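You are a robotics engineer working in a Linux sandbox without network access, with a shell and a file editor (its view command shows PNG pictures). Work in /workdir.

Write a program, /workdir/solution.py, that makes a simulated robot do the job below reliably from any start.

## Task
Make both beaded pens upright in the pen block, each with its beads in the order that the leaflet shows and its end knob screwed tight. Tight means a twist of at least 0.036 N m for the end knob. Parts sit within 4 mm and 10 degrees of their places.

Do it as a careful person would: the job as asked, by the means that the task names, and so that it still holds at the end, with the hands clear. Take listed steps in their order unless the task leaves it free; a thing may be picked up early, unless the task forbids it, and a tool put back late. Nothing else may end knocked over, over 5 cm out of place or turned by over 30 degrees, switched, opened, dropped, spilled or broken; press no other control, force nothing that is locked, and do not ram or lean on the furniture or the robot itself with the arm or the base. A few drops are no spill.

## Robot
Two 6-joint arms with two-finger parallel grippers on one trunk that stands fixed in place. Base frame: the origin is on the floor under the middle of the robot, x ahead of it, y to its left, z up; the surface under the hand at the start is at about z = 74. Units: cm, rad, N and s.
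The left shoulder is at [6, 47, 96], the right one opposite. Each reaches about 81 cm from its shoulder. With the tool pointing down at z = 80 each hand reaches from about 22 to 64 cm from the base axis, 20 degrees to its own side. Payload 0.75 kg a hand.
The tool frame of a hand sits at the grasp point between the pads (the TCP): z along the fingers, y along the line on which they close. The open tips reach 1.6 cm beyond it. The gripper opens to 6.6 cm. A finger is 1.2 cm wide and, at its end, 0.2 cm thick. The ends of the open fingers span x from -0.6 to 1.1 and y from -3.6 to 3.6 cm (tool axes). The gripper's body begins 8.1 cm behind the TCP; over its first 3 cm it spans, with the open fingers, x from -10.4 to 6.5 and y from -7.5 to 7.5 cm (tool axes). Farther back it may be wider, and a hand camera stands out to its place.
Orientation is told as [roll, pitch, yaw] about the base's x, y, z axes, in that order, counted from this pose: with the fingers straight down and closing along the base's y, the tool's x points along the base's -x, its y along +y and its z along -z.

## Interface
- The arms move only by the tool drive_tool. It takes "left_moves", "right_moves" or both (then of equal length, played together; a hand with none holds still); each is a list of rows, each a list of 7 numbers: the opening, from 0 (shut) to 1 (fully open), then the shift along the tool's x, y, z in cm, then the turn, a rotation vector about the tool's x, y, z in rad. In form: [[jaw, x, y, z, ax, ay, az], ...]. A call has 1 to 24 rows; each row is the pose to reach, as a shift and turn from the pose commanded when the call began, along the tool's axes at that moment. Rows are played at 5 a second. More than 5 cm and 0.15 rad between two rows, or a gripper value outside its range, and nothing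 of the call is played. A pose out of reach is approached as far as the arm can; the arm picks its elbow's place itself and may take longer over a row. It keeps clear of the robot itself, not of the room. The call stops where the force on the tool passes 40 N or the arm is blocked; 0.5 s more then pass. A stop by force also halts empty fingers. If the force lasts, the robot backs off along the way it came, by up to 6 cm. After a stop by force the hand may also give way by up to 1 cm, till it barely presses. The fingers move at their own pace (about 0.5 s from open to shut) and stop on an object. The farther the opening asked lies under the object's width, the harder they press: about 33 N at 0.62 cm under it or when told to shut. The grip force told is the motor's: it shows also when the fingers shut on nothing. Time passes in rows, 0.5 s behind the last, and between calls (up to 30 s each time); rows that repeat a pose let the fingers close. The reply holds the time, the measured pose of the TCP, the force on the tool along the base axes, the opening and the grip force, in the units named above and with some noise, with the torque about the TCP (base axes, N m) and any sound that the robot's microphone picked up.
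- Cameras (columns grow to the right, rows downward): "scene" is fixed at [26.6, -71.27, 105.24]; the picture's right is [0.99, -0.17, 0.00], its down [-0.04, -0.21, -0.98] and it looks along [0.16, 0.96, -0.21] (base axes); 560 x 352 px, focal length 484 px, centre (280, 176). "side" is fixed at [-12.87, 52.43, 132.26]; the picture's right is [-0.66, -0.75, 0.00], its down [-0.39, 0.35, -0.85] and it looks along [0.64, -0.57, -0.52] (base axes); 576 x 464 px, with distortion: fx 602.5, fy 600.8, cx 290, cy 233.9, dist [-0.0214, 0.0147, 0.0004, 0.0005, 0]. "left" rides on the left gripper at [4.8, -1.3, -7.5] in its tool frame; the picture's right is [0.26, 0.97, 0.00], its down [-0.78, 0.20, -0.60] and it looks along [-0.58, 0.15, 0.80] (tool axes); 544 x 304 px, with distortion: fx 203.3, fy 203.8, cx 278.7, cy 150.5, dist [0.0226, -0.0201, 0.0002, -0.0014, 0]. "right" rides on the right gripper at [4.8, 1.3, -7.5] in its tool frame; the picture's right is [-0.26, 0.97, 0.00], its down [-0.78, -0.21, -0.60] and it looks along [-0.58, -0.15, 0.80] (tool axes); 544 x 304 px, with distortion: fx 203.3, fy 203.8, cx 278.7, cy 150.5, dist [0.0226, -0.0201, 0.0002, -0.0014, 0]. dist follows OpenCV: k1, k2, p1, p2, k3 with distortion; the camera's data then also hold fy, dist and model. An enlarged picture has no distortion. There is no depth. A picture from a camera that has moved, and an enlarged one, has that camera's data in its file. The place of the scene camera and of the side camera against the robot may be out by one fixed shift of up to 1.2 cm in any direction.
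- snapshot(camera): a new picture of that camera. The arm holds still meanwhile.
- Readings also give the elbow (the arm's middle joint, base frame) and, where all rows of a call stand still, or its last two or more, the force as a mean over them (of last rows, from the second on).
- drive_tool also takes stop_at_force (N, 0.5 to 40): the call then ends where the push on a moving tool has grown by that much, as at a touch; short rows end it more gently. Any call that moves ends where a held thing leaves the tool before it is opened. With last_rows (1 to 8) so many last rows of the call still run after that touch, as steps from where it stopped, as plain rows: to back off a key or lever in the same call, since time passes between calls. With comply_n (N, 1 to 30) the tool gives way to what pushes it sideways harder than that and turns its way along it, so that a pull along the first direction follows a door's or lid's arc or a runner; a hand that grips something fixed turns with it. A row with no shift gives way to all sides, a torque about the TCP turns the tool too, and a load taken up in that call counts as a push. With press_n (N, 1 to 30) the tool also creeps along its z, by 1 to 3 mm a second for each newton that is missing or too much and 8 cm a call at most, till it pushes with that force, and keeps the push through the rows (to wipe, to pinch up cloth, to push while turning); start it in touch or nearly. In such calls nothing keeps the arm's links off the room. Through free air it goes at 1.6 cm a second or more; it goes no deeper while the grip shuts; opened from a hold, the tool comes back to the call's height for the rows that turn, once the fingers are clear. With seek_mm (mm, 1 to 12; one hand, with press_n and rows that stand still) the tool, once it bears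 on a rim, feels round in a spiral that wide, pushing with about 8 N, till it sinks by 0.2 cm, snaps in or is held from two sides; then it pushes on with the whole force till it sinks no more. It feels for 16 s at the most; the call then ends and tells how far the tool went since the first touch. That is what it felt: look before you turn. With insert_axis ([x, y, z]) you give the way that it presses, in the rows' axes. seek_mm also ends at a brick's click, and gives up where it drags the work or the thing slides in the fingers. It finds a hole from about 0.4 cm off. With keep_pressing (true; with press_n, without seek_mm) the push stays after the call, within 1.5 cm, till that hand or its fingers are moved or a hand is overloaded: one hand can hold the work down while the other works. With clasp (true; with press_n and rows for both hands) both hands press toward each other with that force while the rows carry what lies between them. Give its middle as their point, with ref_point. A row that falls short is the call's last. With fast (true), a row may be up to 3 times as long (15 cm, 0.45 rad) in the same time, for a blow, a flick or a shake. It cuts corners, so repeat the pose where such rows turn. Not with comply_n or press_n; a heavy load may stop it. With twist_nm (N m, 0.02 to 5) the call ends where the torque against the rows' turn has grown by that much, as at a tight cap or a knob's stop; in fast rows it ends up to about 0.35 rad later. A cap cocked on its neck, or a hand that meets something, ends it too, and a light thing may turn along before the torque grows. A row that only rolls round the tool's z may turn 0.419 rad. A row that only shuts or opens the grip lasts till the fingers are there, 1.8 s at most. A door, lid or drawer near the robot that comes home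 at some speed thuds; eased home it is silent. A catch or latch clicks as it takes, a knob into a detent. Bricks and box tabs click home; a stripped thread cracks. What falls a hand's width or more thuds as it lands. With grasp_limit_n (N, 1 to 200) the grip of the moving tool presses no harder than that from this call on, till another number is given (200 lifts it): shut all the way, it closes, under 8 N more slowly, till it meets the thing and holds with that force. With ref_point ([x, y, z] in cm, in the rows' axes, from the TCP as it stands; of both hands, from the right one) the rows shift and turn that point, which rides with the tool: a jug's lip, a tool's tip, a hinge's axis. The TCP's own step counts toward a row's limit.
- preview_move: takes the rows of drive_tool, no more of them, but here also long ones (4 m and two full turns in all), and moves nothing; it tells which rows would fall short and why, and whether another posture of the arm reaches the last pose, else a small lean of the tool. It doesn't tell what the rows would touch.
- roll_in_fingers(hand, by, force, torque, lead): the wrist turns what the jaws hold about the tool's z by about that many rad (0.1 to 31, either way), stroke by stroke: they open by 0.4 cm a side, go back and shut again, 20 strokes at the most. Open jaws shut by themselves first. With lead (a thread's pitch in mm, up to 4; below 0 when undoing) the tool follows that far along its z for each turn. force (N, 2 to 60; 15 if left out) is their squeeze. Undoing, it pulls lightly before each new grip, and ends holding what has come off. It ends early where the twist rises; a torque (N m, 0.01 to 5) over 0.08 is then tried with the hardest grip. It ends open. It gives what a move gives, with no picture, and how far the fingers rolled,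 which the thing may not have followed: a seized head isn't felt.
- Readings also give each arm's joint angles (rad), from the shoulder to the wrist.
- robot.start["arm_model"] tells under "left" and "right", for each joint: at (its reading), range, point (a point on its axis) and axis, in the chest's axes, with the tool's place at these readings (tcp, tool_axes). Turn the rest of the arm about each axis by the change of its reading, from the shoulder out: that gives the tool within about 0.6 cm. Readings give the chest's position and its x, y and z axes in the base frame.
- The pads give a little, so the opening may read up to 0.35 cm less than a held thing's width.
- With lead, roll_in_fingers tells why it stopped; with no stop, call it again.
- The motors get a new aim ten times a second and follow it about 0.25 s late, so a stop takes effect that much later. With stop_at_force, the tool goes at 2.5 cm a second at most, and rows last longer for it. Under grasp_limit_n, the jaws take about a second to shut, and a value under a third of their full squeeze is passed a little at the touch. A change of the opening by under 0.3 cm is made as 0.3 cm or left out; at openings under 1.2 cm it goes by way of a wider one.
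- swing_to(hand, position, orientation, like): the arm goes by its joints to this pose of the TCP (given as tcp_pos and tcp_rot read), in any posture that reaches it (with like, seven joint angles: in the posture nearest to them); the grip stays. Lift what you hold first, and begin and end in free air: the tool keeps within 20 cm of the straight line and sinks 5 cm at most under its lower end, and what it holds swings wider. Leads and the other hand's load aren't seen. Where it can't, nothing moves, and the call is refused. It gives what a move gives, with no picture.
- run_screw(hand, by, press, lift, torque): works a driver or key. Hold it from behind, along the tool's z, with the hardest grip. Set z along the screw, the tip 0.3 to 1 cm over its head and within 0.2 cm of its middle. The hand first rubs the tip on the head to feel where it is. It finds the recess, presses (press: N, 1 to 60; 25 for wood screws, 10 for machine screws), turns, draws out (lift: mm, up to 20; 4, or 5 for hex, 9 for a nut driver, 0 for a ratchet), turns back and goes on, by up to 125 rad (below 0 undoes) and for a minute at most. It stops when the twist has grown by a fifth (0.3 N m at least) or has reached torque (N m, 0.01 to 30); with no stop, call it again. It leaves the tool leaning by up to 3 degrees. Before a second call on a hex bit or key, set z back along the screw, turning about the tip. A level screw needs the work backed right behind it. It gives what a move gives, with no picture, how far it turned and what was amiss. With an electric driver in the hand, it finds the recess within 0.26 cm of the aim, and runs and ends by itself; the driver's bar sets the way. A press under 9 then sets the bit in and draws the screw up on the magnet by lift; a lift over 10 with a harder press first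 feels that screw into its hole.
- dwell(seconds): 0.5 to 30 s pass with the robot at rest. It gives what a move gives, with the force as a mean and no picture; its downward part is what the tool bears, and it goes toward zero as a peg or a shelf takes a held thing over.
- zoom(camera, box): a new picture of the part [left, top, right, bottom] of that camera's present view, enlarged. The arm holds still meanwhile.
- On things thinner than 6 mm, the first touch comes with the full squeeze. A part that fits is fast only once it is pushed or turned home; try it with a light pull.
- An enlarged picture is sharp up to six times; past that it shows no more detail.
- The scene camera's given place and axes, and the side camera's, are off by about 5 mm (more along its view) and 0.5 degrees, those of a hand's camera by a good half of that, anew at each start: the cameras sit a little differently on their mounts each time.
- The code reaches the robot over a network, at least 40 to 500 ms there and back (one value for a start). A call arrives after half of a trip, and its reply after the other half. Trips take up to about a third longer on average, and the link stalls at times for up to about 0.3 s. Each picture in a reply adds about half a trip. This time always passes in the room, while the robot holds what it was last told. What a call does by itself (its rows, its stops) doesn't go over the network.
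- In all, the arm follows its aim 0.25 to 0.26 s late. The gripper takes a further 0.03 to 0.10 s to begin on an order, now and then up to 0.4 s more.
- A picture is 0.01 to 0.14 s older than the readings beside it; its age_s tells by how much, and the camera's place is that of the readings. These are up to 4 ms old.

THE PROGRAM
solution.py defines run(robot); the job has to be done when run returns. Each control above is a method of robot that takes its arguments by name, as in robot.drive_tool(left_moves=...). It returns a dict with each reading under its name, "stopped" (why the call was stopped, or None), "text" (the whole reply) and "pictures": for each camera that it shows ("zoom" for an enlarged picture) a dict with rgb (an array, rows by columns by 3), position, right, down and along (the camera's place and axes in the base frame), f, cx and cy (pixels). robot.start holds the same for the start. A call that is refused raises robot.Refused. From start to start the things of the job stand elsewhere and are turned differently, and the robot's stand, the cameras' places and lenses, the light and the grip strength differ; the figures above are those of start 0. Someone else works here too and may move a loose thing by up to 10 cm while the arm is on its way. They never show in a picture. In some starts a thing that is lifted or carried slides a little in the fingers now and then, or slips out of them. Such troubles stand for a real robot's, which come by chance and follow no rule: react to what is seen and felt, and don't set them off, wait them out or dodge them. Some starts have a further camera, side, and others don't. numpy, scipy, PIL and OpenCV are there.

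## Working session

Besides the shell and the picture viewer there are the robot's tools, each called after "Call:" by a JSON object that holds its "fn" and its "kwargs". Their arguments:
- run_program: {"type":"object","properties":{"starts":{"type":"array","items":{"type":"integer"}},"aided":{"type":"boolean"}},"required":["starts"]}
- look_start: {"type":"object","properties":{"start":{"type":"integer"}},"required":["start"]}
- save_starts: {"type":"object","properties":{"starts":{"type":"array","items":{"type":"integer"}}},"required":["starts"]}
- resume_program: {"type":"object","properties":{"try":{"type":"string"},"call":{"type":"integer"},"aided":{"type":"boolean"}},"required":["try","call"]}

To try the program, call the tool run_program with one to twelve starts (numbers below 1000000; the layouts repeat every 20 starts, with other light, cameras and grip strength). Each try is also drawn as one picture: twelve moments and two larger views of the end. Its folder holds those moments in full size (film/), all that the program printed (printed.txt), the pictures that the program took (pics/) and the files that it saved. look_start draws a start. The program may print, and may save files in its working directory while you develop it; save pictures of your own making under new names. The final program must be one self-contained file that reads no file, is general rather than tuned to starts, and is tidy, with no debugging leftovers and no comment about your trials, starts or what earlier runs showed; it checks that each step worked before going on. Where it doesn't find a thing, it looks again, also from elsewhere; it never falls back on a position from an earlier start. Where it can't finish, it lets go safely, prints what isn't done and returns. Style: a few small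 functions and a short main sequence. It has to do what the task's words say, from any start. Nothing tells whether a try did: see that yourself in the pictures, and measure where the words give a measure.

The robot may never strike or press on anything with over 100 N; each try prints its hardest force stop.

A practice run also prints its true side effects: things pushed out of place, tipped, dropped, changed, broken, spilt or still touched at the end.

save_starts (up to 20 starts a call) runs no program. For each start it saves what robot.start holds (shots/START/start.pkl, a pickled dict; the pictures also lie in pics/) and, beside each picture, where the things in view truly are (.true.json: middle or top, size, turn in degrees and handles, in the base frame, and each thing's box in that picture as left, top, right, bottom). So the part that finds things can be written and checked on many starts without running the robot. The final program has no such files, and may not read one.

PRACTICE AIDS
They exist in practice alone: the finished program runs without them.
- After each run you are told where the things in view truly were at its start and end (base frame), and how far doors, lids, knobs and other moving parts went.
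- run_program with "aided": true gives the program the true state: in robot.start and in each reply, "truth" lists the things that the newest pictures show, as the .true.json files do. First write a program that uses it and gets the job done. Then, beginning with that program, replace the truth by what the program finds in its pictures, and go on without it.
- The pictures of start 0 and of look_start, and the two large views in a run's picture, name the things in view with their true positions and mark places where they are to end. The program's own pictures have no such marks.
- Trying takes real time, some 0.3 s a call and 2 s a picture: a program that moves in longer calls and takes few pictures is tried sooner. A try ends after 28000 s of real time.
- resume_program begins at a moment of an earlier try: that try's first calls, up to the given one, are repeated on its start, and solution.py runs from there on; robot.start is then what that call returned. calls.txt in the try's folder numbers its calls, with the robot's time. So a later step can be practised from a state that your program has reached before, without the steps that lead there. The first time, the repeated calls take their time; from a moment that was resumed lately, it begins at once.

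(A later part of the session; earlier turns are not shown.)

View /workdir/runs/054_start37/exp.jpg

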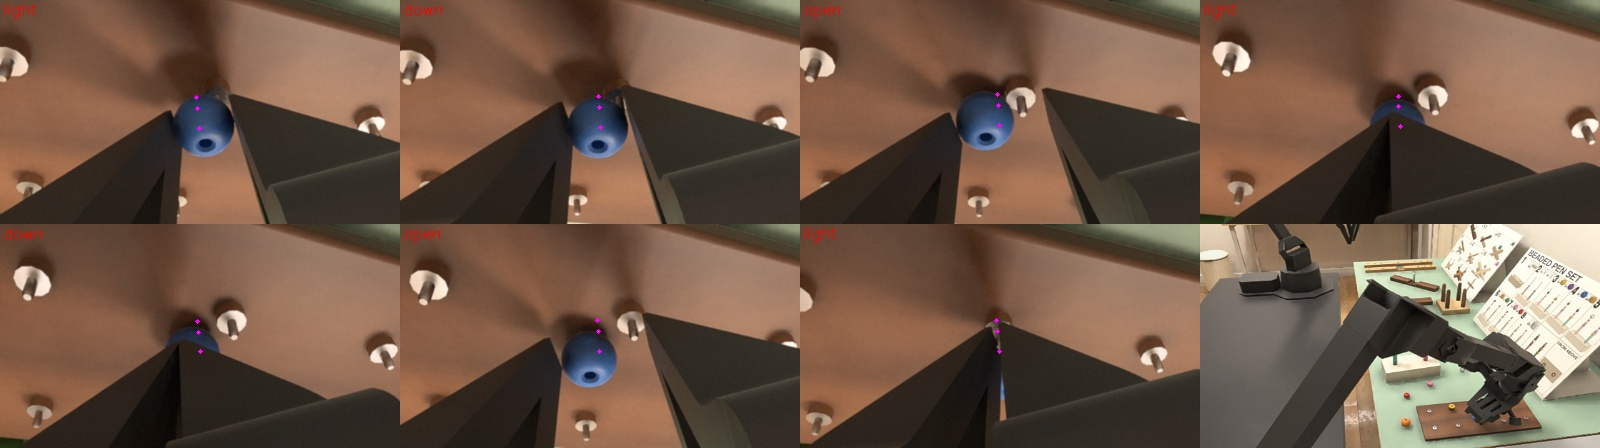

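```bash
cd /workdir; head -30 runs/054_start37/log.txt | cut -c1-220; for r in 056_start41 056_start46 060_start61; do echo $r; grep -n -B4 -A6 EASED runs/$r/log.txt | cut -c1-200; done; sed -n 328,337p runs/060_start57/calls.txt | cut -c1-200; ls runs/060_start57/film; ls runs/060_start57/pics | head -5;  ls runs/060_start57/pics | wc -l; ls runs/060_start57/pics | grep -E '^3[2-4]' | xargs
```

```text
 329 == 20 t=0 bead_up teal pen 2
 333   #0 blue [ 45.96 -18.04  76.14] moved [-0.24  0.16  0.24] tilt 0 sc [1.01 1.02] body [0.54 0.55]
 338   sunk True None n 3 0.4 0.4 5.3 -0.3 | end [-1.3  -0.44  0.56] f -1.6
 339   grip r [ 45.93 -18.13  77.5 ] lean 0.31 w 1.56 F [-0.9 -0.2  2.9]
 340 light 0.89 r [ 45.93 -18.13  77.5 ] lean 0.31 w 1.56 F [-0.9 -0.2  2.9] -1.1
 342 down 0.87 r [ 46.11 -18.11  77.18] lean 0.30 w 1.63 F [-5.5 -3.   4.3] 0.3
 345 open 0.65 r [ 46.03 -18.1   77.47] lean 0.30 w 2.49 F [ 4.3  2.3 -5.1] -8.3
 346   grip r [ 46.14 -18.1   77.98] lean 0.30 w 0.0 F [ 4.2  2.  -3.2]
 347 light 0.21 r [ 46.14 -18.1   77.98] lean 0.30 w 0.0 F [ 4.2  2.  -3.2] -6.8
 349 down 0.18 r [ 46.39 -17.96  77.95] lean 0.30 w 0.0 F [-2.8 -3.7 13.6] 9.3
 352 open 0.58 r [ 46.04 -18.14  77.5 ] lean 0.30 w 2.51 F [-4.3 -3.   2.2] -1.0
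 353   grip r [ 46.02 -18.14  77.46] lean 0.30 w 0.22 F [-2.7 -1.4  2. ]
 354 light 0.00 r [ 46.02 -18.14  77.46] lean 0.30 w 0.22 F [-2.7 -1.4  2. ] -1.7
 355 Traceback (most recent call last):
  File "solution.py", line 2001, in run
    try: _run(robot)
         ~~~~^^^^^^^
  File "solution.py", line 1858, in run
    build(bench)
    ~~~~~^^^^^^^
  File "solution.py", line 1842, in build
    attempt(bead_up, bench, pen, count)
    ~~~~~~~^^^^^^^^^^^^^^^^^^^^^^^^^^^^
  File "solution.py", line 1988, in attempt
    try: return _attempt(step,bench,*things)
                ~~~~~~~~^^^^^^^^^^^^^^^^^^^^
  File "solution.py", line 1805, in attempt
    return step(bench, *things)
  File "solution.py", line 1596, in bead_up
    thread(bench, pen)
056_start41
73- 282 == 20 t=494 bead_up teal pen 2
74- 286   #44 blue [ 35.14 -23.69  75.95] moved [ 0.   -0.   -0.01] tilt 6 sc [1.13 1.  ] body [0.67 0.54]
75- 292   sunk True None n 4 0.2 1.6 5.7 -2.5 | 1.1 1.5 3.4 -1.5 | end [-0.45 -0.45  1.16] f -0.8
76- 293   grip r [ 34.97 -23.61  77.27] lean 0.45 w 1.51 F [0.6 1.1 4.2]
77: 296   EASED blue bead
78- 346 survey 24
79- 346   stock [49.56 -2.28 77.8 ] pink [49.  2. 83.] standing teal [50. -6. 83.] standing green [30. -3. 75.] red [ 28. -23.  75.] blue [ 37. -56.  75.] pink [ 63. -27.  75.] orange [38. -8. 75.] go
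80- 350   #46 blue [ 36.72 -55.84  74.62] moved [ 0.   -0.01 -0.01] tilt 66 sc [0.63 0.72] body [0.63 0.58]
81- 352   #48 blue [ 36.72 -55.84  74.62] moved [-0.   -0.01 -0.01] tilt 66 sc [0.63 0.72 0.63] body [0.63 0.58 0.61]
82- 354   #51 blue [ 36.73 -55.83  74.65] moved [ 0.   -0.01 -0.  ] tilt 66 sc [0.6  0.72 0.59 0.92] body [0.6  0.58 0.6  0.54]
83- 359   sunk True None n 3 -1.7 0.7 4.1 -2.3 | 0.5 -0.1 1.3 -2.1 | end [-0.2  -0.14  0.4 ] f -6.1
056_start46
140- 482 == 26 t=838 bead_up teal pen 5
141- 486   #93 pink [ 53.35 -26.82  76.21] moved [ 0.  0. -0.] tilt 0 sc [1.09 1.11] body [0.63 0.65]
142- 492   sunk True None n 4 -0.4 -0.3 3.9 -1.3 | 0.5 -0.3 2.6 -1.0 | end [ 0.45 -0.37  0.35] f -0.1
143- 493   grip r [ 53.4  -27.22  77.34] lean 0.60 w 1.57 F [-2.8 -1.6  3.3]
144: 496   EASED pink bead
145- 546 survey 24
146- 546   stock [58.51 -4.9  77.8 ] pink [58. -1. 83.] standing teal [59. -9. 83.] standing pink [ 62. -31.  75.] knob [36.  5. 75.] knob [44. -1. 75.]
147- 550   #95 pink [ 61.81 -31.14  74.86] moved [ 0. -0. -0.] tilt 69 sc [0.99 0.54] body [0.59 0.54]
148- 555   sunk True None n 3 -1.1 0.3 3.1 -0.6 | end [-1.09 -0.74 -0.99] f -0.6
149- 556   grip r [ 61.2  -30.6   75.67] lean 0.45 w 1.46 F [-5.7 -2.7  4.3]
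150- 557   picked pink bead [0.37 0.   1.08]
060_start61
67- 256 == 20 t=471 bead_up teal pen 2
68- 260   #42 blue [ 35.17 -23.85  75.93] moved [ 0.   -0.    0.01] tilt 8 sc [1.01 1.1 ] body [0.55 0.63]
69- 267   sunk True None n 5 0.4 0.1 5.0 -2.1 | -0.3 -0.2 3.7 -1.8 | -0.1 -0.0 1.7 -2.0 | end [-0.23 -0.05  0.44] f -2.2
70- 268   grip r [ 35.17 -23.57  77.15] lean 0.45 w 1.63 F [-4.1 -5.2  4.6]
71: 271   EASED blue bead
72- 321 survey 24
73- 321   stock [49.45 -2.25 77.8 ] pink [49.  2. 83.] standing teal [50. -6. 83.] standing green [58. -5. 75.] red [ 28. -23.  75.] blue [ 35. -24.  76.] pink [ 63. -27.  75.] orange [38. -8. 75.] go
74- 325   #44 blue [ 35.45 -24.4   75.49] moved [-0.    0.    0.01] tilt 0 sc [0.97 1.1 ] body [0.5  0.63]
75- 331   sunk True None n 4 -0.5 -0.0 3.5 -2.4 | -0.9 -0.8 1.3 -0.9 | end [ 0.09 -0.48  0.56] f -1.1
76- 332   grip r [ 35.39 -24.24  76.9 ] lean 0.45 w 1.46 F [-5.2 -5.3  2.3]
77- 333   picked blue bead [0.46 0.   1.34]
328 622.5 s drive_tool
329 623.7 s drive_tool
330 624.9 s drive_tool
331 627.0 s drive_tool
332 628.2 s drive_tool
333 630.5 s drive_tool
334 632.3 s drive_tool
335 636.5 s drive_tool
336 639.3 s drive_tool
337 639.5 s snapshot
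00_0s.png
01_52s.png
02_120s.png
03_197s.png
04_308s.png
05_440s.png
06_677s.png
07_913s.png
08_1153s.png
09_1421s.png
10_1664s.png
11_1970s.png
000_left.json
000_left.png
000_right.json
000_right.png
000_scene.json
728
327_zoom.json 327_zoom.png 331_zoom.json 331_zoom.png 333_zoom.json 333_zoom.png 344_zoom.json 344_zoom.png 346_zoom.json 346_zoom.png 348_zoom.json 348_zoom.png 349_zoom.json 349_zoom.png
```

```bash
cd /workdir; ls runs/060_start57/pics | grep png | sort -n | awk -F_ '$1>325 && $1<420' | xargs; cat > dev/_v.py <<'E'
import cv2,glob,numpy as np
fs=sorted(glob.glob('/workdir/runs/060_start57/pics/*right.png'),key=lambda f:int(f.split('/')[-1].split('_')[0]))
fs=[f for f in fs if 333<int(f.split('/')[-1].split('_')[0])<400][:12]
ims=[cv2.imread(f) for f in fs]
cv2.imwrite('/tmp/a.jpg',np.vstack([np.hstack(ims[i:i+3]) for i in range(0,12,3)]))
E
dev/py dev/_v.py
```

```text
327_zoom.png 331_zoom.png 333_zoom.png 344_zoom.png 346_zoom.png 348_zoom.png 349_zoom.png 350_zoom.png 360_zoom.png 364_zoom.png 366_zoom.png 379_left.png 382_left.png 384_left.png 386_left.png 388_left.png 390_left.png 392_left.png 394_left.png 396_left.png 398_left.png 400_left.png 403_left.png 406_right.png 408_right.png 410_right.png 412_right.png 414_right.png 416_right.png 418_right.pngTraceback (most recent call last):
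  File "/workdir/dev/_v.py", line 5, in <module>
    cv2.imwrite('/tmp/a.jpg',np.vstack([np.hstack(ims[i:i+3]) for i in range(0,12,3)]))
                                        ~~~~~~~~~^^^^^^^^^^^^
    return _nx.concatenate(arrs, 1, dtype=dtype, casting=casting)
           ~~~~~~~~~~~~~~~^^^^^^^^^^^^^^^^^^^^^^^^^^^^^^^^^^^^^^^
ValueError: need at least one array to concatenate
```

View /tmp/a.jpg

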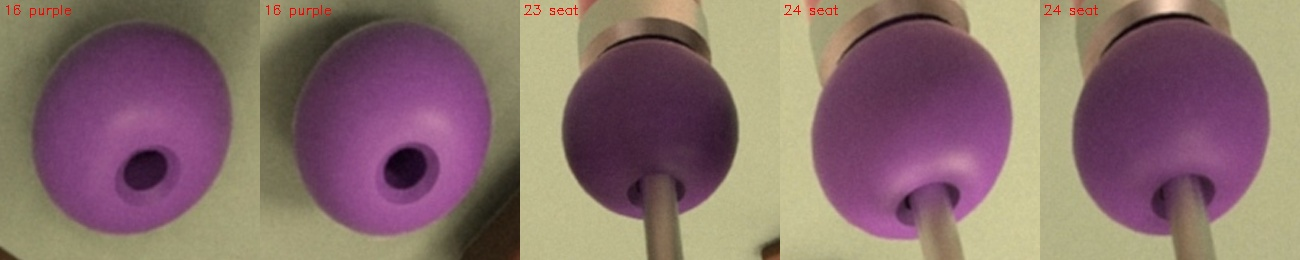

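```bash
cd /workdir; sed -i 's/333<int(f.split(.\/.)\[-1\].split(._.)\[0\])<400/400<int(f.split("\/")[-1].split("_")[0])<440/' dev/_v.py; dev/py dev/_v.py
```

```text
(no output)
```

View /tmp/a.jpg

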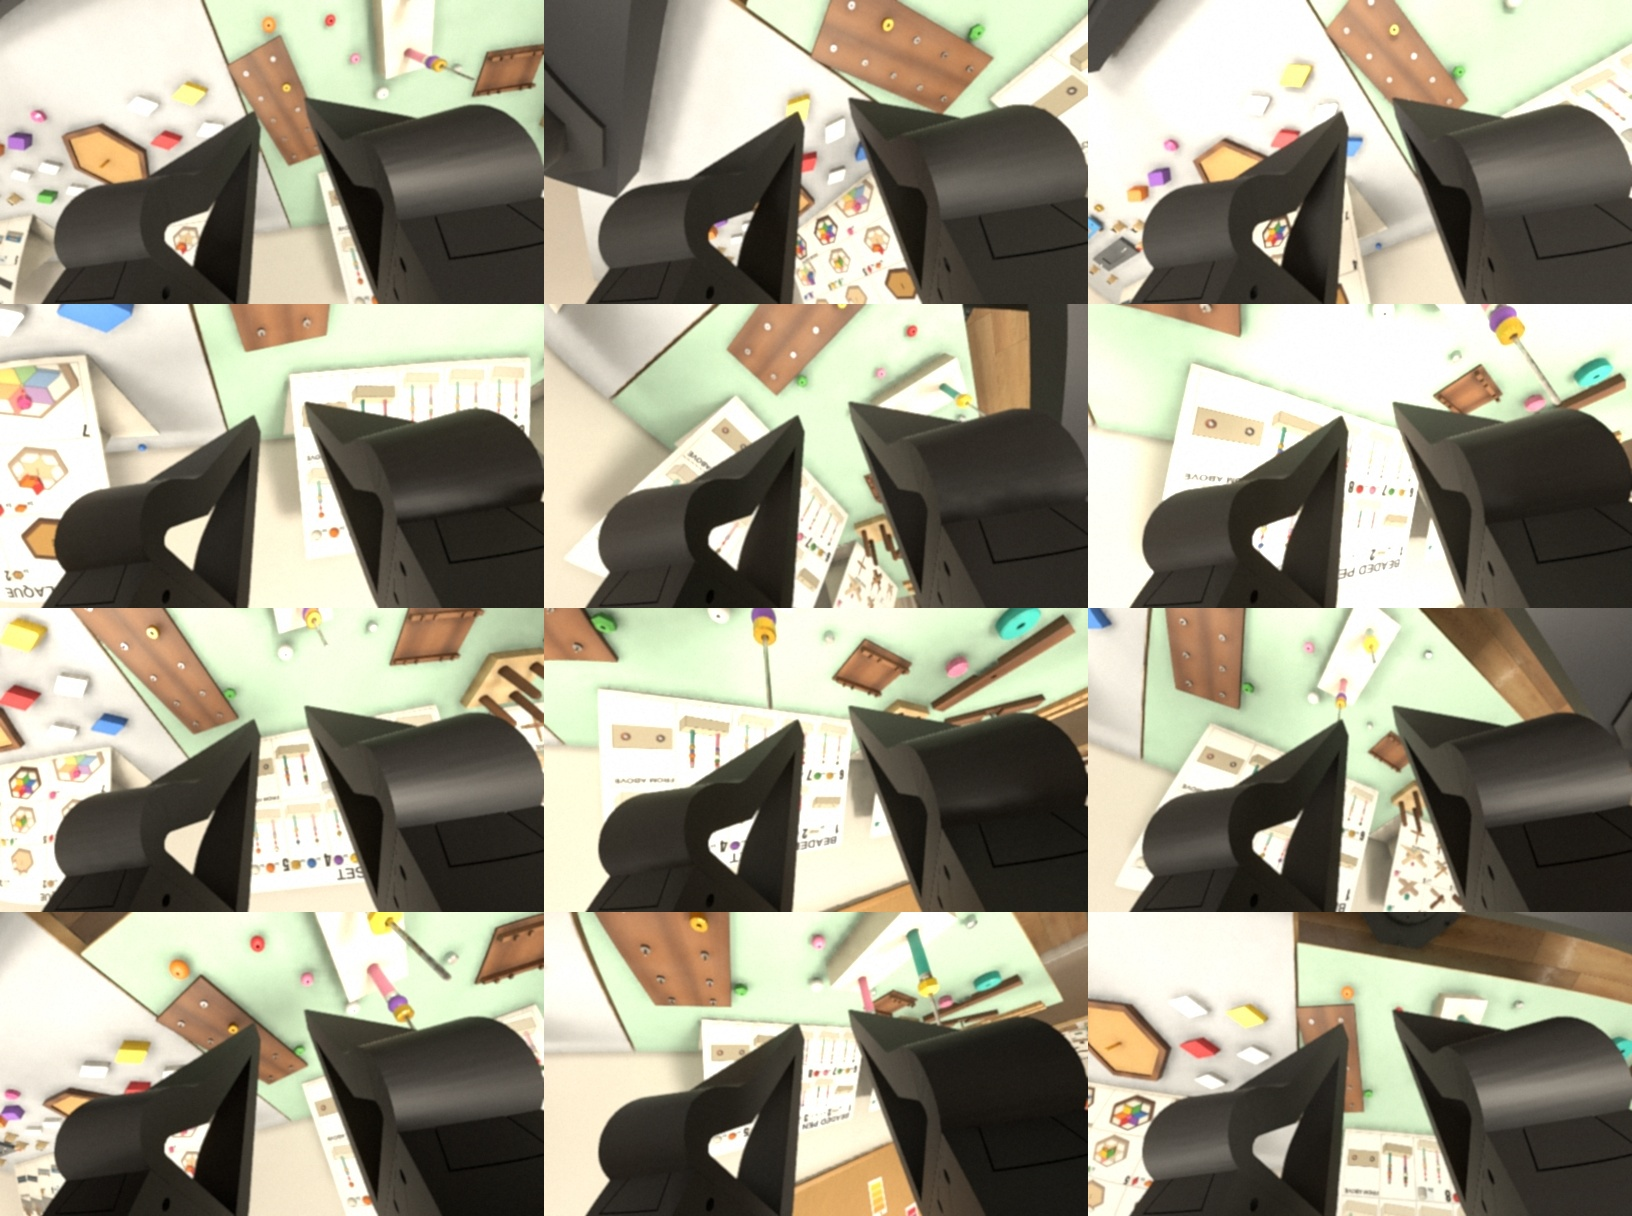

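```bash
cd /workdir; ls -d runs/04*_start* | xargs; for r in runs/04[6-9]_start37 runs/05[0-3]_start37 runs/055_start37; do echo "## $r"; grep -v -E "^  |Traceback|^Abort|raise" $r/log.txt | head -16 | cut -c1-190; done
```

```text
runs/040_start5 runs/041_start5 runs/042_start0 runs/042_start13 runs/042_start15 runs/042_start18 runs/042_start2 runs/042_start9 runs/043_start0 runs/043_start13 runs/043_start18 runs/043_start2 runs/044_start21 runs/044_start23 runs/044_start26 runs/044_start27 runs/044_start30 runs/044_start36 runs/045_start21 runs/045_start23 runs/045_start26 runs/045_start27 runs/045_start30 runs/045_start36 runs/046_start22 runs/046_start24 runs/046_start25 runs/046_start28 runs/046_start29 runs/046_start31 runs/046_start32 runs/047_start20 runs/047_start24 runs/047_start31 runs/047_start33 runs/047_start34 runs/047_start35 runs/047_start37 runs/047_start38 runs/047_start39 runs/048_start37 runs/049_start37
## runs/047_start37
 108   sunk False pink pen n 11 0.7 0.1 5.8 -1.7 | -0.6 -0.1 1.9 -1.4 | -1.5 0.2 0.2 -0.1 | -1.5 -0.0 -2.7 -1.9 | end [  1.74  -2.88 -11.64] f 6.2
 108 SAID the pink pen does not go into its hole
 108 RECOVER
 113   #10 find_hole [38.81  4.23 77.79] moved [ 0.03 -0.02 -0.01] tilt 0 sc [0.87 0.93]
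 114   #12 held hold [-1.6   0.04  0.46] was [-1.55  0.03  0.44] turned 0.5 sc 0.91 w 1.06
 116   #13 held hold [-1.61  0.04  0.51] was [-1.6   0.04  0.46] turned 0.7 sc 0.85 w 1.06
 130   sunk True pink pen n 13 0.4 0.0 5.8 -1.4 | -0.3 0.1 3.0 -0.8 | -0.5 -0.7 2.0 -1.5 | -1.5 0.2 -0.6 -1.9 | -1.3 0.0 -3.5 -0.4 | end [  0.4   -0.23 -30.18] f -1.3
 130   release pink pen [38.87  4.21 82.92] l [39.    5.05 81.47] lean 1.34 w 1.06 F [-6.2  2.4  4.3]
 134   #14 leave_standing [38.83  4.34 82.6 ] moved [-0.04  0.13 -0.15] tilt 3 sc [0.7]
 184 survey 24
 184   stock [34.85  3.92 77.8 ] pink [39.  4. 83.] standing teal [44. 21. 76.] purple [55.  3. 75.] green [ 51. -10.  75.] red [32. -6. 75.] blue [ 46. -18.  76.] pink [38. -3. 75.] orange 
 184 == 16 t=358 stand_pen teal pen
 189   #15 examine_pen [44.   21.07 76.29] moved [-0.3   0.27  0.09] tilt 90 sc [1.22 1.06]
 196   sunk True None n 4 -0.6 0.3 3.7 -1.8 | 0.2 -0.4 2.3 -1.4 | end [-0.26 -0.06 -0.05] f -0.2
 197   grip l [45.33 20.98 77.12] lean 0.19 w 1.06 F [-4.4  2.6  3.2]
 198   picked teal pen [-1.47  0.    0.56]
## runs/048_start37
 329 == 20 t=0 bead_up teal pen 2
 333   #0 blue [ 45.95 -18.04  76.13] moved [-0.25  0.16  0.23] tilt 0 sc [1.02 1.02] body [0.55 0.55]
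 340   sunk True None n 5 -0.7 0.4 4.5 -0.2 | 2.3 0.3 2.9 -1.6 | 0.3 -0.2 3.1 -5.2 | end [ 0.68  0.04 -2.55] f -1.1
 341 open [ 46.03 -18.07  77.17] [ 0.1  -0.07 -0.31] r [ 46.03 -18.07  77.17] lean 0.30 w 2.53 F [2.2 1.8 3. ] -1.1
 342   grip r [ 46.   -18.02  77.15] lean 0.30 w 1.47 F [4.9 3.1 3.6]
 343 grip [ 46.   -18.02  77.15] [ 0.2   0.22 -0.87] r [ 46.   -18.02  77.15] lean 0.30 w 1.47 F [4.9 3.1 3.6] -0.5
 346 lift 0.3 [ 45.93 -18.08  77.41] [-0.05  0.74 -0.18] r [ 45.93 -18.08  77.41] lean 0.31 w 1.43 F [-9.9 -5.5  0. ] -2.9
 349 lift 0.6 [ 46.1  -18.03  77.81] [-0.23  1.03 -0.26] r [ 46.1  -18.03  77.81] lean 0.31 w 1.43 F [-7.2 -3.2 -1.5] -4.6
 352 lift 0.9 [ 45.99 -18.03  78.  ] [-0.51  1.52 -0.08] r [ 45.99 -18.03  78.  ] lean 0.31 w 1.43 F [-1.4 -1.  -4.1] -7.1
 355 lift 1.2 [ 46.01 -18.07  78.28] [-0.71  2.   -0.1 ] r [ 46.01 -18.07  78.28] lean 0.31 w 1.45 F [ 5.1  3.6 -6.8] -11.0
 358 lift 1.6 [ 46.04 -18.05  78.88] [-0.67  1.86 -0.12] r [ 46.04 -18.05  78.88] lean 0.31 w 1.43 F [ 6.1  2.4 -5.1] -9.6
 361 lift 2.0 [ 46.01 -18.05  79.2 ] [-0.64  1.95 -0.12] r [ 46.01 -18.05  79.2 ] lean 0.31 w 1.43 F [-0.2  1.  -5.9] -9.3
<run_path>.Abort

 362 END t=670 cpu 4
## runs/049_start37
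 329 == 20 t=0 bead_up teal pen 2
 333   #0 blue [ 45.95 -18.04  76.13] moved [-0.   -0.    0.01] tilt 0 sc [1.02 1.02] body [0.55 0.55]
 339   sunk True None n 4 0.6 0.5 5.5 -0.3 | 1.1 0.2 3.2 -1.6 | end [-0.03 -0.21  0.33] f -1.3
 339 press at [ 40.  -12.   74.9] 11.2239147262101 [ 0.68 -0.39 -0.62]
 340   grip l [ 23.44  36.06 104.26] lean 0.03 w 0.0 F [-1.6  1.8 -1.4]
 372   sunk False None n 30 0.6 0.4 4.3 10.4 | 0.6 0.4 4.3 9.3 | 0.6 0.5 4.3 8.7 | 0.6 0.5 4.3 11.3 | 0.6 0.4 4.3 10.4 | 0.5 0.3 4.3 11.1 | end [0.54 0.31 4.34] f 11.0
 372 l [ 39.03 -11.36  76.59] lean 0.95 w 0.0 F [-0.3  3.3 17.3] 10.95404409542028
 373 open [-0.41  0.43  0.05] r [ 45.99 -18.06  77.25] lean 0.30 w 2.53 F [-0.4  0.1  1. ] -2.6 l [ 39.03 -11.36  76.59] lean 0.95 w 0.0 F [-0.3  3.3 17.3] 11.0
 374   grip r [ 45.99 -18.04  77.26] lean 0.30 w 0.18 F [-3.3 -2.7  0.9]
 375 SAID the fingers did not close on the blue bead
 375 RECOVER
<run_path>.Abort

 375 END t=696 cpu 4
## runs/050_start37
 329 == 20 t=0 bead_up teal pen 2
 333   #0 blue [ 45.95 -18.04  76.12] moved [-0.25  0.16  0.22] tilt 0 sc [1.01 1.02] body [0.54 0.55]
 339   sunk True None n 4 -0.4 0.1 4.1 -0.2 | 0.0 0.2 2.0 -1.6 | end [0.05 0.35 0.11] f -0.3
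 340   grip r [ 46.08 -17.98  77.42] lean 0.31 w 1.61 F [-7.8 -5.8  2.7]
 340 press at [ 40.  -12.   74.9] 11.218113839453856 [ 0.68 -0.39 -0.62]
 341   grip l [ 23.44  36.06 104.26] lean 0.03 w 0.0 F [-1.7  1.6 -1.4]
 373   sunk False None n 30 -0.0 0.2 4.4 -0.3 | -0.1 0.3 4.4 -0.7 | -0.3 0.3 4.4 -0.9 | -0.2 0.4 4.3 0.3 | -0.2 0.3 4.4 0.5 | 0.2 0.2 4.4 2.3 | end [0.43 0.09 4.41] f 6.1
 373 l [ 39.04 -11.41  76.62] lean 0.92 w 0.0 F [-2.8  6.1 11.8] 6.099288273028983
 374 time: 699.6
left_tcp_pos: [39.14, -12.57, 76.73]
left_tcp_rot: [0.101, -0.964, -0.67]
left_ft_force: [-3.8, 6.8, 22.6]
left_mean force: [-3.08, 6.08, 18.95]
left_still pressing with: 20
left_moment: [-0.01, -0.15, 0.28]
left_width: 0.0
## runs/051_start37
 329 == 20 t=0 bead_up teal pen 2
 333   #0 blue [ 45.96 -18.04  76.13] moved [ 0.   -0.    0.01] tilt 0 sc [1.02 1.02] body [0.54 0.54]
 339   sunk True None n 4 -0.1 0.6 5.0 -0.3 | 0.4 -0.6 1.4 -1.0 | end [ 0.52 -0.5   1.1 ] f -2.2
 340   grip r [ 46.06 -18.02  77.52] lean 0.30 w 1.58 F [-2.2 -1.2  2.6]
 341 light [-0.19 -0.16  0.39] [ 46.03 -17.99  76.22] r [ 46.06 -18.02  77.52] lean 0.30 w 1.58 F [-2.2 -1.2  2.6] -1.1 [0.05, 0.09, -0.01]
 342 STOP stopped in row 6 (right hand): the force on the tool passed its limit at 40 N (the readings are from after the stop); the commanded pose is now the measured one
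 343 SAID the right arm stopped: stopped in row 6 (right hand): the force on the tool passed its limit at 40 N (the readings are from after the stop); the commanded pose is now the measured 
 343 RECOVER
<run_path>.Abort

 343 END t=655 cpu 3
## runs/052_start37
 329 == 20 t=0 bead_up teal pen 2
 333   #0 blue [ 45.96 -18.04  76.13] moved [ 0.   -0.    0.01] tilt 0 sc [1.02 1.02] body [0.54 0.54]
 338   sunk True None n 3 -0.6 0.7 3.4 -0.9 | end [-1.    0.11 -0.46] f -1.1
 339   grip r [ 46.11 -18.04  77.37] lean 0.31 w 1.56 F [0.1 0.4 2.6]
 340 light [-0.4  -0.33  0.07] [ 46.08 -18.01  76.08] r [ 46.11 -18.04  77.37] lean 0.31 w 1.56 F [0.1 0.4 2.6] -1.6 [-0.14, 0.22, 0.14]
 342   grip r [ 46.07 -18.13  76.95] lean 0.30 w 0.7 F [ 3.2  2.4 -0.4]
 344 pressed [ 0.99 -0.15  0.04] [ 46.35 -17.88  75.6 ] r [ 46.35 -17.92  76.9 ] lean 0.30 w 0.7 F [-10.7  -6.1  12.5] 8.5 [-0.18, 0.04, 0.05]
 346 x+ [-22.87  -0.16   7.54] [ 46.53 -17.87  75.74] r [ 47.01 -17.64  76.92] lean 0.51 w 0.68 F [-10.   -6.4  11.6] 10.2 [0.18, -0.39, -0.04]
 348 x- [26.26  0.12 -7.72] [ 46.62 -17.86  76.02] r [ 46.12 -18.18  77.17] lean 0.56 w 0.29 F [ 6.7  3.9 -0.2] -3.8 [-0.02, 0.18, 0.2]
 350 z+ [ -8.33   0.55 -32.73] [ 46.67 -17.8   76.07] r [ 46.67 -17.83  77.36] lean 0.28 w 0.15 F [-8.5 -5.4 14.4] 12.0 [0.17, -0.15, -0.13]
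 352 z- [12.1  -0.65 32.7 ] [ 46.7  -17.81  76.05] r [ 46.66 -17.87  77.35] lean 0.32 w 0.15 F [9.2 5.8 2.9] -1.5 [-0.06, 0.27, 0.1]
 354 y+ [ 1.44 20.17 -0.06] [ 46.48 -17.84  75.93] r [ 46.25 -17.5   77.16] lean 0.06 w 0.15 F [-8.3 -6.4 12.9] 9.8 [0.16, -0.08, -0.1]
 356 0 [ 1.61 -0.19  0.36] [ 46.58 -17.89  75.91] r [ 46.57 -17.94  77.2 ] lean 0.30 w 0.15 F [-5.8 -3.1 14.2] 10.7 [-0.07, -0.21, -0.04]
 358 eased [0.11 0.37 0.41] [ 46.08 -18.19  76.02] r [ 46.1  -18.22  77.32] lean 0.29 w 0.15 F [10.1  5.4 -8.8] -12.0 [0.04, -0.24, -0.14]
 360 lifted [0.33 0.37 0.09] [ 46.11 -18.17  77.6 ] r [ 46.11 -18.2   78.9 ] lean 0.29 w 0.15 F [ 8.1  5.  -7.4] -10.9 [-0.07, -0.29, 0.01]
<run_path>.Abort
## runs/053_start37
 329 == 20 t=0 bead_up teal pen 2
 333   #0 blue [ 45.95 -18.04  76.13] moved [ 0.   -0.    0.01] tilt 0 sc [1.02 1.02] body [0.55 0.55]
 338   sunk True None n 3 end [-1.27 -0.69  0.16] f -1.0
 339   grip r [ 45.82 -18.14  77.44] lean 0.30 w 1.43 F [-5.4 -3.   4.6]
 340 grip [-0.62 -0.21  0.61] [ 45.78 -18.11  76.14] r [ 45.82 -18.14  77.44] lean 0.30 w 1.43 F [-5.4 -3.   4.6] 0.8 [-0.01, 0.11, -0.08]
 342 pressed [ 0.14 -0.53  0.01] [ 45.99 -17.84  75.96] r [ 46.01 -17.88  77.26] lean 0.31 w 1.43 F [-6.3 -3.9 13.6] 9.5 [-0.1, 0.19, -0.01]
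 344 x+ [-23.89   0.24   8.45] [ 46.24 -17.83  75.86] r [ 46.74 -17.58  77.03] lean 0.52 w 1.45 F [-13.2  -8.7   9.1] 7.2 [0.17, -0.34, -0.2]
 346 x- [25.36 -0.15 -8.08] [ 46.25 -17.65  76.05] r [ 45.77 -17.98  77.21] lean 0.55 w 1.52 F [ 6.8  4.  -0.1] -4.0 [-0.11, 0.24, 0.22]
 348 z+ [ -9.19   0.07 -32.57] [ 46.22 -17.64  75.86] r [ 46.24 -17.67  77.15] lean 0.29 w 1.43 F [-10.1  -5.1   7. ] 4.4 [0.27, -0.16, -0.27]
 350 z- [10.73  0.03 31.7 ] [ 46.23 -17.68  75.8 ] r [ 46.21 -17.72  77.1 ] lean 0.30 w 1.43 F [ 9.   6.2 -2.8] -6.7 [-0.08, 0.22, -0.01]
 352 y+ [ 1.19 20.22  0.93] [ 46.34 -17.82  75.87] r [ 46.12 -17.47  77.1 ] lean 0.06 w 1.45 F [-8.2 -7.8  9.2] 6.3 [0.27, -0.09, -0.13]
 354 0 [0.92 0.09 1.1 ] [ 46.36 -17.84  75.75] r [ 46.37 -17.87  77.05] lean 0.30 w 1.43 F [ 0.9 -0.1  5.4] 2.2 [-0.01, -0.26, -0.15]
 356 eased [-0.45  0.21  0.08] [ 45.97 -18.17  76.06] r [ 45.99 -18.19  77.36] lean 0.30 w 1.43 F [11.1  5.5 -6.9] -10.1 [0.13, -0.22, -0.27]
 358 lifted [-0.05  0.28  0.15] [ 45.92 -18.2   77.69] r [ 45.93 -18.23  78.99] lean 0.30 w 1.45 F [12.1  7.1 -6.6] -10.7 [-0.07, -0.12, -0.06]
<run_path>.Abort

## runs/055_start37
 329 == 20 t=0 bead_up teal pen 2
 333   #0 blue [ 45.95 -18.04  76.12] moved [ 0.   -0.    0.01] tilt 0 sc [1.02 1.03] body [0.55 0.55]
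 338   sunk True None n 3 0.2 -0.2 3.9 -0.6 | end [-0.39 -0.66  0.58] f -1.6
 339   grip r [ 45.97 -17.98  77.43] lean 0.31 w 1.54 F [-7.1 -3.7  1.6]
 346   #2 blue [ 45.83 -18.28  75.58] moved [-0.  0.  0.] tilt 0 sc [0.98 1.02] body [0.51 0.56]
 353   sunk False None n 5 -1.2 0.2 5.0 -1.0 | -0.9 0.2 3.1 1.8 | -0.3 0.5 3.0 3.3 | end [0.23 0.81 2.98] f 6.3
 354   grip r [ 45.92 -18.2   77.2 ] lean 0.31 w 1.52 F [-4.1 -2.  10.5]
 355   picked blue bead [0.51 0.   1.53]
 362   #4 whole [30.81  3.55 82.8 ] moved [-0.08  0.04  0.05] tilt 0 sc [1.33 1.1 ] tip [30.78  3.54 90.95]
 363   #6 held hold [ 0.34 -0.    1.37] was [0.51 0.   1.53] turned 0.0 sc 0.43 w 1.52
 363   #7 hover_over_rod [30.78  3.53 90.85] moved [-0.   -0.01 -0.1 ] tilt 1 sc [0.75 0.77]
 368   sunk True blue bead n 4 -0.2 -0.3 -0.5 -4.2 | end [ 0.02 -0.04 -6.54] f -3.2
 370   release blue bead [30.82  3.6  86.32] r [30.78  3.51 87.73] lean 0.31 w 1.45 F [0.8 2.6 5.3]
 373   #9 seat [30.92  3.8  85.14] moved [ 0.1   0.2  -0.15] tilt 1 sc [0.56] True bare 0.24 filled [0.93]
 374 == 21 t=705 bead_up pink pen 3
 379   #10 white [30.34 16.12 74.95] moved [ 0. -0. -0.] tilt 0 sc [0.83 0.83] body [0.41 0.39]
```

```bash
cd /workdir; grep -E "#[0-9]+ (purple|red|blue|pink|white|orange|green|yellow) " runs/056*/log.txt runs/060*/log.txt runs/04[2-7]*/log.txt | awk '{for(i=1;i<=NF;i++) if($i=="moved"){z=$(i-1); gsub(/\]/,"",z); if(z=="") z=$(i-2); if(z+0>75.75 && z+0<77.5) print}}' | cut -c1-150 | head -40; grep -E "== 1[45] |== 2 " runs/060_start57/log.txt runs/060_start61/log.txt runs/056_start46/log.txt runs/056_start47/log.txt; tail -22 runs/050_start37/log.txt | cut -c1-170 | head -14
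```

```text
runs/056_start41/log.txt: 286   #44 blue [ 35.14 -23.69  75.95] moved [ 0.   -0.   -0.01] tilt 6 sc [1.13 1.  ] body [0.67 0.54]
runs/056_start46/log.txt: 486   #93 pink [ 53.35 -26.82  76.21] moved [ 0.  0. -0.] tilt 0 sc [1.09 1.11] body [0.63 0.65]
runs/056_start47/log.txt: 247   #26 yellow [47.03 -9.25 75.85] moved [ 0.03 -0.04  0.08] tilt 48 sc [1.06 0.64] body [0.6  0.62]
runs/056_start47/log.txt: 683   #102 pink [41.27 37.28 76.65] moved [ 0.   -0.01 -0.01] tilt 0 sc [0.13 0.17] body [0.13 0.17]
runs/056_start50/log.txt: 336   #62 orange [ 56.55 -18.71  75.79] moved [-0.   -0.    0.02] tilt 1 sc [1.04 1.  ] body [0.59 0.54]
runs/060_start53/log.txt: 375   #60 orange [ 43.98 -18.2   76.02] moved [ 0.18 -0.2   0.12] tilt 0 sc [1.08 1.06] body [0.6  0.59]
runs/060_start57/log.txt: 324   #46 blue [ 46.08 -18.19  76.12] moved [ 0.    0.   -0.01] tilt 0 sc [1.01 1.01] body [0.56 0.56]
runs/060_start57/log.txt: 388   #48 blue [ 52.72 -34.12  75.84] moved [ 0.01 -0.02 -0.04] tilt 81 sc [0.2  0.18] body [0.16 0.1 ]
runs/060_start57/log.txt: 521   #64 blue [ 53.89 -32.19  76.  ] moved [-0. -0. -0.] tilt 0 sc [0.11 0.16] body [0.11 0.16]
runs/060_start57/log.txt: 697   #76 blue [ 54.   -32.12  75.93] moved [-0.   -0.    0.04] tilt 0 sc [0.16 0.13] body [0.16 0.13]
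runs/060_start57/log.txt: 763   #84 blue [ 53.9  -32.18  75.99] moved [-0.   -0.01  0.01] tilt 0 sc [0.15 0.1 ] body [0.15 0.1 ]
runs/060_start59/log.txt: 363   #69 green [ 34.01 -15.89  75.76] moved [-0.    0.02  0.07] tilt 0 sc [0.93 0.93] body [0.45 0.45]
runs/060_start61/log.txt: 260   #42 blue [ 35.17 -23.85  75.93] moved [ 0.   -0.    0.01] tilt 8 sc [1.01 1.1 ] body [0.55 0.63]
runs/042_start13/log.txt: 311   #54 orange [ 43.94 -18.29  75.9 ] moved [-0.  0. -0.] tilt 0 sc [1.08 1.08] body [0.61 0.61]
runs/042_start18/log.txt: 476   #71 white [61.89  2.88 76.45] moved [-0.01  0.03  0.02] tilt 81 sc [0.19 0.23] body [0.09 0.18]
runs/042_start18/log.txt: 506   #83 white [ 37.02 -40.01  75.76] moved [ 0.   -0.    0.02] tilt 77 sc [0.07 0.23] body [0.07 0.12]
runs/042_start18/log.txt: 647   #99 white [61.64  2.82 76.33] moved [-0.05 -0.02  0.03] tilt 46 sc [0.21 0.17] body [0.08 0.15]
runs/042_start18/log.txt: 652   #101 white [ 59.77 -42.13  76.62] moved [-0.01  0.03 -0.03] tilt 15 sc [0.38 0.2 ] body [0.15 0.15]
runs/042_start18/log.txt: 807   #123 white [ 52.37 -43.4   76.25] moved [0.17 0.   0.35] tilt 0 sc [0.16 0.15] body [0.07 0.09]
runs/042_start18/log.txt: 816   #127 white [61.84  2.9  76.5 ] moved [0.02 0.03 0.13] tilt 79 sc [0.19 0.23] body [0.09 0.18]
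runs/042_start18/log.txt: 821   #129 white [ 37.1  -39.91  76.08] moved [ 0.43 -0.09  0.8 ] tilt 0 sc [0.12 0.11] body [0.07 0.05]
runs/042_start2/log.txt: 364   #47 blue [ 53.57 -38.88  75.88] moved [-0.01  0.04  0.07] tilt 0 sc [0.16 0.11] body [0.16 0.11]
runs/042_start2/log.txt: 520   #70 white [ 59.   -45.42  75.83] moved [-0.09  0.24  0.34] tilt 0 sc [0.15 0.2 ] body [0.1  0.08]
runs/042_start2/log.txt: 582   #76 white [ 59.74 -46.05  75.96] moved [-0.05 -0.07  0.14] tilt 69 sc [0.32 0.21] body [0.14 0.17]
runs/042_start2/log.txt: 596   #82 white [ 62.18 -49.53  76.16] moved [ 0.46 -0.61  0.02] tilt 0 sc [0.25 0.19] body [0.09 0.1 ]
runs/045_start26/log.txt: 476   #75 pink [ 53.68 -27.09  76.05] moved [-0.   -0.   -0.01] tilt 0 sc [1.1  1.11] body [0.64 0.67]
runs/045_start27/log.txt: 192   #24 yellow [47.09 -9.26 75.8 ] moved [-0.    0.05 -0.02] tilt 48 sc [1.09 0.58] body [0.64 0.54]
runs/045_start30/log.txt: 592   #74 orange [ 56.27 -18.71  75.84] moved [ 0.01 -0.    0.01] tilt 0 sc [1.05 1.05] body [0.59 0.58]
runs/047_start31/log.txt: 859   #138 red [ 43.79 -44.09  76.35] moved [-0.08  0.04  0.71] tilt 0 sc [0.2  0.13] body [0.14 0.13]
runs/047_start31/log.txt: 863   #140 red [ 44.59 -40.1   76.17] moved [0.08 0.03 0.66] tilt 0 sc [0.22 0.18] body [0.14 0.12]
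runs/047_start31/log.txt: 867   #142 red [ 45.18 -42.4   75.96] moved [ 0.01 -0.01 -0.01] tilt 0 sc [0.09 0.18] body [0.09 0.17]
runs/047_start31/log.txt: 926   #146 red [ 43.76 -44.07  76.4 ] moved [-0.13  0.05  0.79] tilt 0 sc [0.2  0.14] body [0.13 0.15]
runs/047_start31/log.txt:1047   #156 red [ 43.75 -44.06  76.42] moved [-0.15  0.05  0.78] tilt 0 sc [0.2  0.15] body [0.13 0.15]
runs/047_start31/log.txt:1113   #164 red [ 45.16 -42.44  75.93] moved [-0.02 -0.02  0.06] tilt 0 sc [0.19 0.09] body [0.18 0.08]
runs/047_start33/log.txt: 308   #56 orange [ 43.88 -18.27  75.92] moved [ 0.08 -0.27  0.02] tilt 0 sc [1.09 1.07] body [0.62 0.59]
runs/047_start37/log.txt: 333   #46 blue [ 45.98 -18.06  76.12] moved [-0.01 -0.   -0.  ] tilt 0 sc [0.99 1.02] body [0.52 0.55]
runs/047_start37/log.txt: 406   #50 blue [ 52.79 -34.01  75.82] moved [0.03 0.06 0.01] tilt 86 sc [0.2 0.2] body [0.2  0.11]
runs/047_start37/log.txt: 460   #52 blue [ 52.96 -29.99  75.78] moved [-0.01 -0.02  0.03] tilt 80 sc [0.18 0.19] body [0.11 0.16]
runs/047_start37/log.txt: 472   #58 blue [ 53.96 -32.15  75.92] moved [ 0.    0.01 -0.  ] tilt 0 sc [0.11 0.16] body [0.11 0.16]
runs/047_start37/log.txt: 648   #70 blue [ 52.8  -34.    75.82] moved [0.04 0.05 0.01] tilt 85 sc [0.2 0.2] body [0.2  0.11]
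runs/060_start57/log.txt:  50 == 2 t=87 level_with_block
runs/060_start57/log.txt:  75 == 15 t=170 stand_pen pink pen
runs/060_start61/log.txt:  50 == 2 t=82 level_with_block
runs/060_start61/log.txt:  55 == 15 t=124 stand_pen teal pen
runs/056_start46/log.txt:  50 == 2 t=82 level_with_block
runs/056_start46/log.txt:  54 == 15 t=120 stand_pen teal pen
runs/056_start47/log.txt:  50 == 2 t=84 level_with_block
runs/056_start47/log.txt: 118 == 15 t=233 stand_pen teal pen
    ~~~~~^^^^^^^
  File "solution.py", line 1842, in build
    attempt(bead_up, bench, pen, count)
    ~~~~~~~^^^^^^^^^^^^^^^^^^^^^^^^^^^^
  File "solution.py", line 1988, in attempt
    try: return _attempt(step,bench,*things)
                ~~~~~~~~^^^^^^^^^^^^^^^^^^^^
  File "solution.py", line 1805, in attempt
    return step(bench, *things)
  File "solution.py", line 1596, in bead_up
    thread(bench, pen)
    ~~~~~~^^^^^^^^^^^^
  File "solution.py", line 1578, in thread
    arm = fetch(bench, bead, threading_costs(bench, pen, bead))
```

View /workdir/runs/048_start37/exp.jpg

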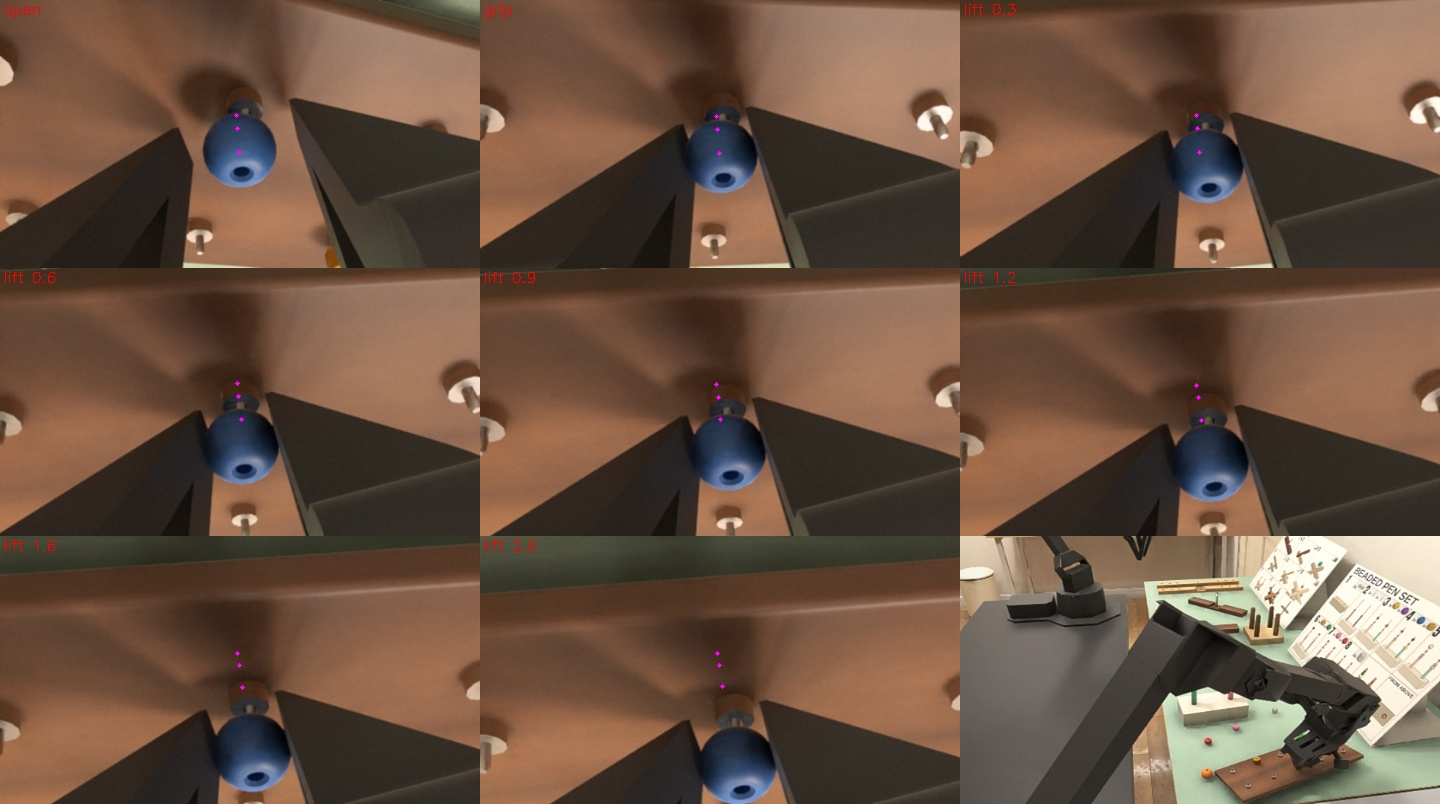

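```bash
cd /workdir; grep -E "^ +3[7-9][0-9] |^ +40[0-9] " runs/050_start37/log.txt | cut -c1-200 | head -20; sed -n '/peg experiment/,$p' runs/052_start37/solution.py | head -40
```

```text
 373   sunk False None n 30 -0.0 0.2 4.4 -0.3 | -0.1 0.3 4.4 -0.7 | -0.3 0.3 4.4 -0.9 | -0.2 0.4 4.3 0.3 | -0.2 0.3 4.4 0.5 | 0.2 0.2 4.4 2.3 | end [0.43 0.09 4.41] f 6.1
 373 l [ 39.04 -11.41  76.62] lean 0.92 w 0.0 F [-2.8  6.1 11.8] 6.099288273028983
 374 time: 699.6
 374 l [ 39.33 -12.35  76.6 ] lean 0.96 w 0.0 F [-3.8  6.8 22.6] 14.61424503547485
 375 open [-0.03  0.25  0.1 ] r [ 46.36 -17.93  77.33] lean 0.30 w 1.47 F [-0.6 -0.3  0.7] -3.0 l [ 39.33 -12.35  76.6 ] lean 0.96 w 0.0 F [-3.8  6.8 22.6] 14.6
 376   grip r [ 46.37 -17.93  77.33] lean 0.30 w 1.43 F [-3.3 -1.4  2.1]
 377 grip [0.13 0.27 0.15] r [ 46.37 -17.93  77.33] lean 0.30 w 1.43 F [-3.3 -1.4  2.1] -1.1 l [ 39.35 -12.37  76.6 ] lean 0.96 w 0.0 F [-2.5  6.7 22.9] 14.9
 380 lift 0.0 [-0.86  1.75  0.38] r [ 46.23 -18.08  77.66] lean 0.30 w 1.43 F [-11.5  -7.7  -8. ] -10.9 l [ 39.43 -12.52  76.7 ] lean 0.97 w 0.0 F [-3.4  7.  23.1] 15.1
 383 lift 1.0 [-1.33  2.41  0.42] r [ 46.28 -17.98  78.21] lean 0.30 w 1.43 F [ -9.7  -6.8 -10.1] -13.1 l [ 39.61 -12.58  76.87] lean 0.97 w 0.0 F [-1.5  5.  23.8] 15.9
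 386 lift 2.0 [-1.57  2.91  0.42] r [ 46.31 -17.89  78.63] lean 0.31 w 1.43 F [  3.5   2.9 -17.6] -21.0 l [ 39.76 -12.57  77.01] lean 0.98 w 0.0 F [-1.9  3.5 23.4] 15.7
 389 lift 3.0 [-1.91  3.62  0.52] r [ 46.2  -18.03  78.94] lean 0.31 w 1.43 F [ -1.   -0.6 -19.2] -22.6 l [ 39.72 -12.63  77.09] lean 0.98 w 0.0 F [-2.2  5.  24.7] 16.7
 392 lift 4.0 [-2.13  4.01  0.56] r [ 46.29 -17.98  79.51] lean 0.31 w 1.43 F [ -1.3  -1.3 -20. ] -23.5 l [ 39.84 -12.64  77.27] lean 0.98 w 0.0 F [-0.4 -1.4 24.7] 17.4
 393 Traceback (most recent call last):
 393 END t=716 cpu 5
# ---- peg experiment
def pick(bench, arm, thing, place, axes, opening):
    arm.opening = opening
    travel(bench.room(), bench.use(arm), arm.reach(place + 3.5 * UP, axes))
    touch_down(arm, place, axes)
    ims=[];c=thing.centre.copy()
    def shot(label):
        v=arm.look(c-.5*UP,3);im=cv2.resize(v.rgb,(400,224));p=v.project([c,c-.75*UP,c-1.2*UP])*400/v.rgb.shape[1]
        for x in p: cv2.circle(im,tuple(int(a) for a in x),2,(255,0,255),-1)
        cv2.putText(im,label,(3,14),0,.5,(255,0,0),1);ims.append(im)
        P(label,np.degrees(turn_of(axes.T@arm.pose()[1])),arm.pose()[0]+arm.pose()[1]@BEAD_PAD,info(arm),'%.1f'%arm.bearing_down(),arm.reply['right_moment'])
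    try:
        arm.grip(0,7);shot('light')
        pad=arm.pose()[1].T@(c-arm.pose()[0]);pad[1]=0
        def go(rock,down):
            R=turn(rock)@axes
            arm.glide(c-down*UP-R@pad,R,touching=True)
        go([0,0,0],.4);arm.grip(0,33);go([0,0,0],1.3);shot('pressed')
        x=np.cross(axes[:,1],UP)
        for label,rock in (('x+',.45*x),('x-',-.45*x),('z+',.6*UP),('z-',-.6*UP),('y+',.35*axes[:,1]),('0',0*UP)):
            go(rock,1.3);shot(label)
        go([0,0,0],0);shot('eased')
        go([0,0,0],-1.6);shot('lifted')
    finally:
        ims.append(cv2.resize(arm.robot.snapshot(camera='scene')['pictures']['scene']['rgb'],(400,224)))
        while len(ims)%4: ims.append(ims[0]*0)
        cv2.imwrite('exp.jpg',np.vstack([np.hstack(ims[i:i+4]) for i in range(0,len(ims),4)])[...,::-1])
    raise Abort()
RESUME='/workdir/runs/047_start37/ck_20.pkl';ABORT[0]=0
```

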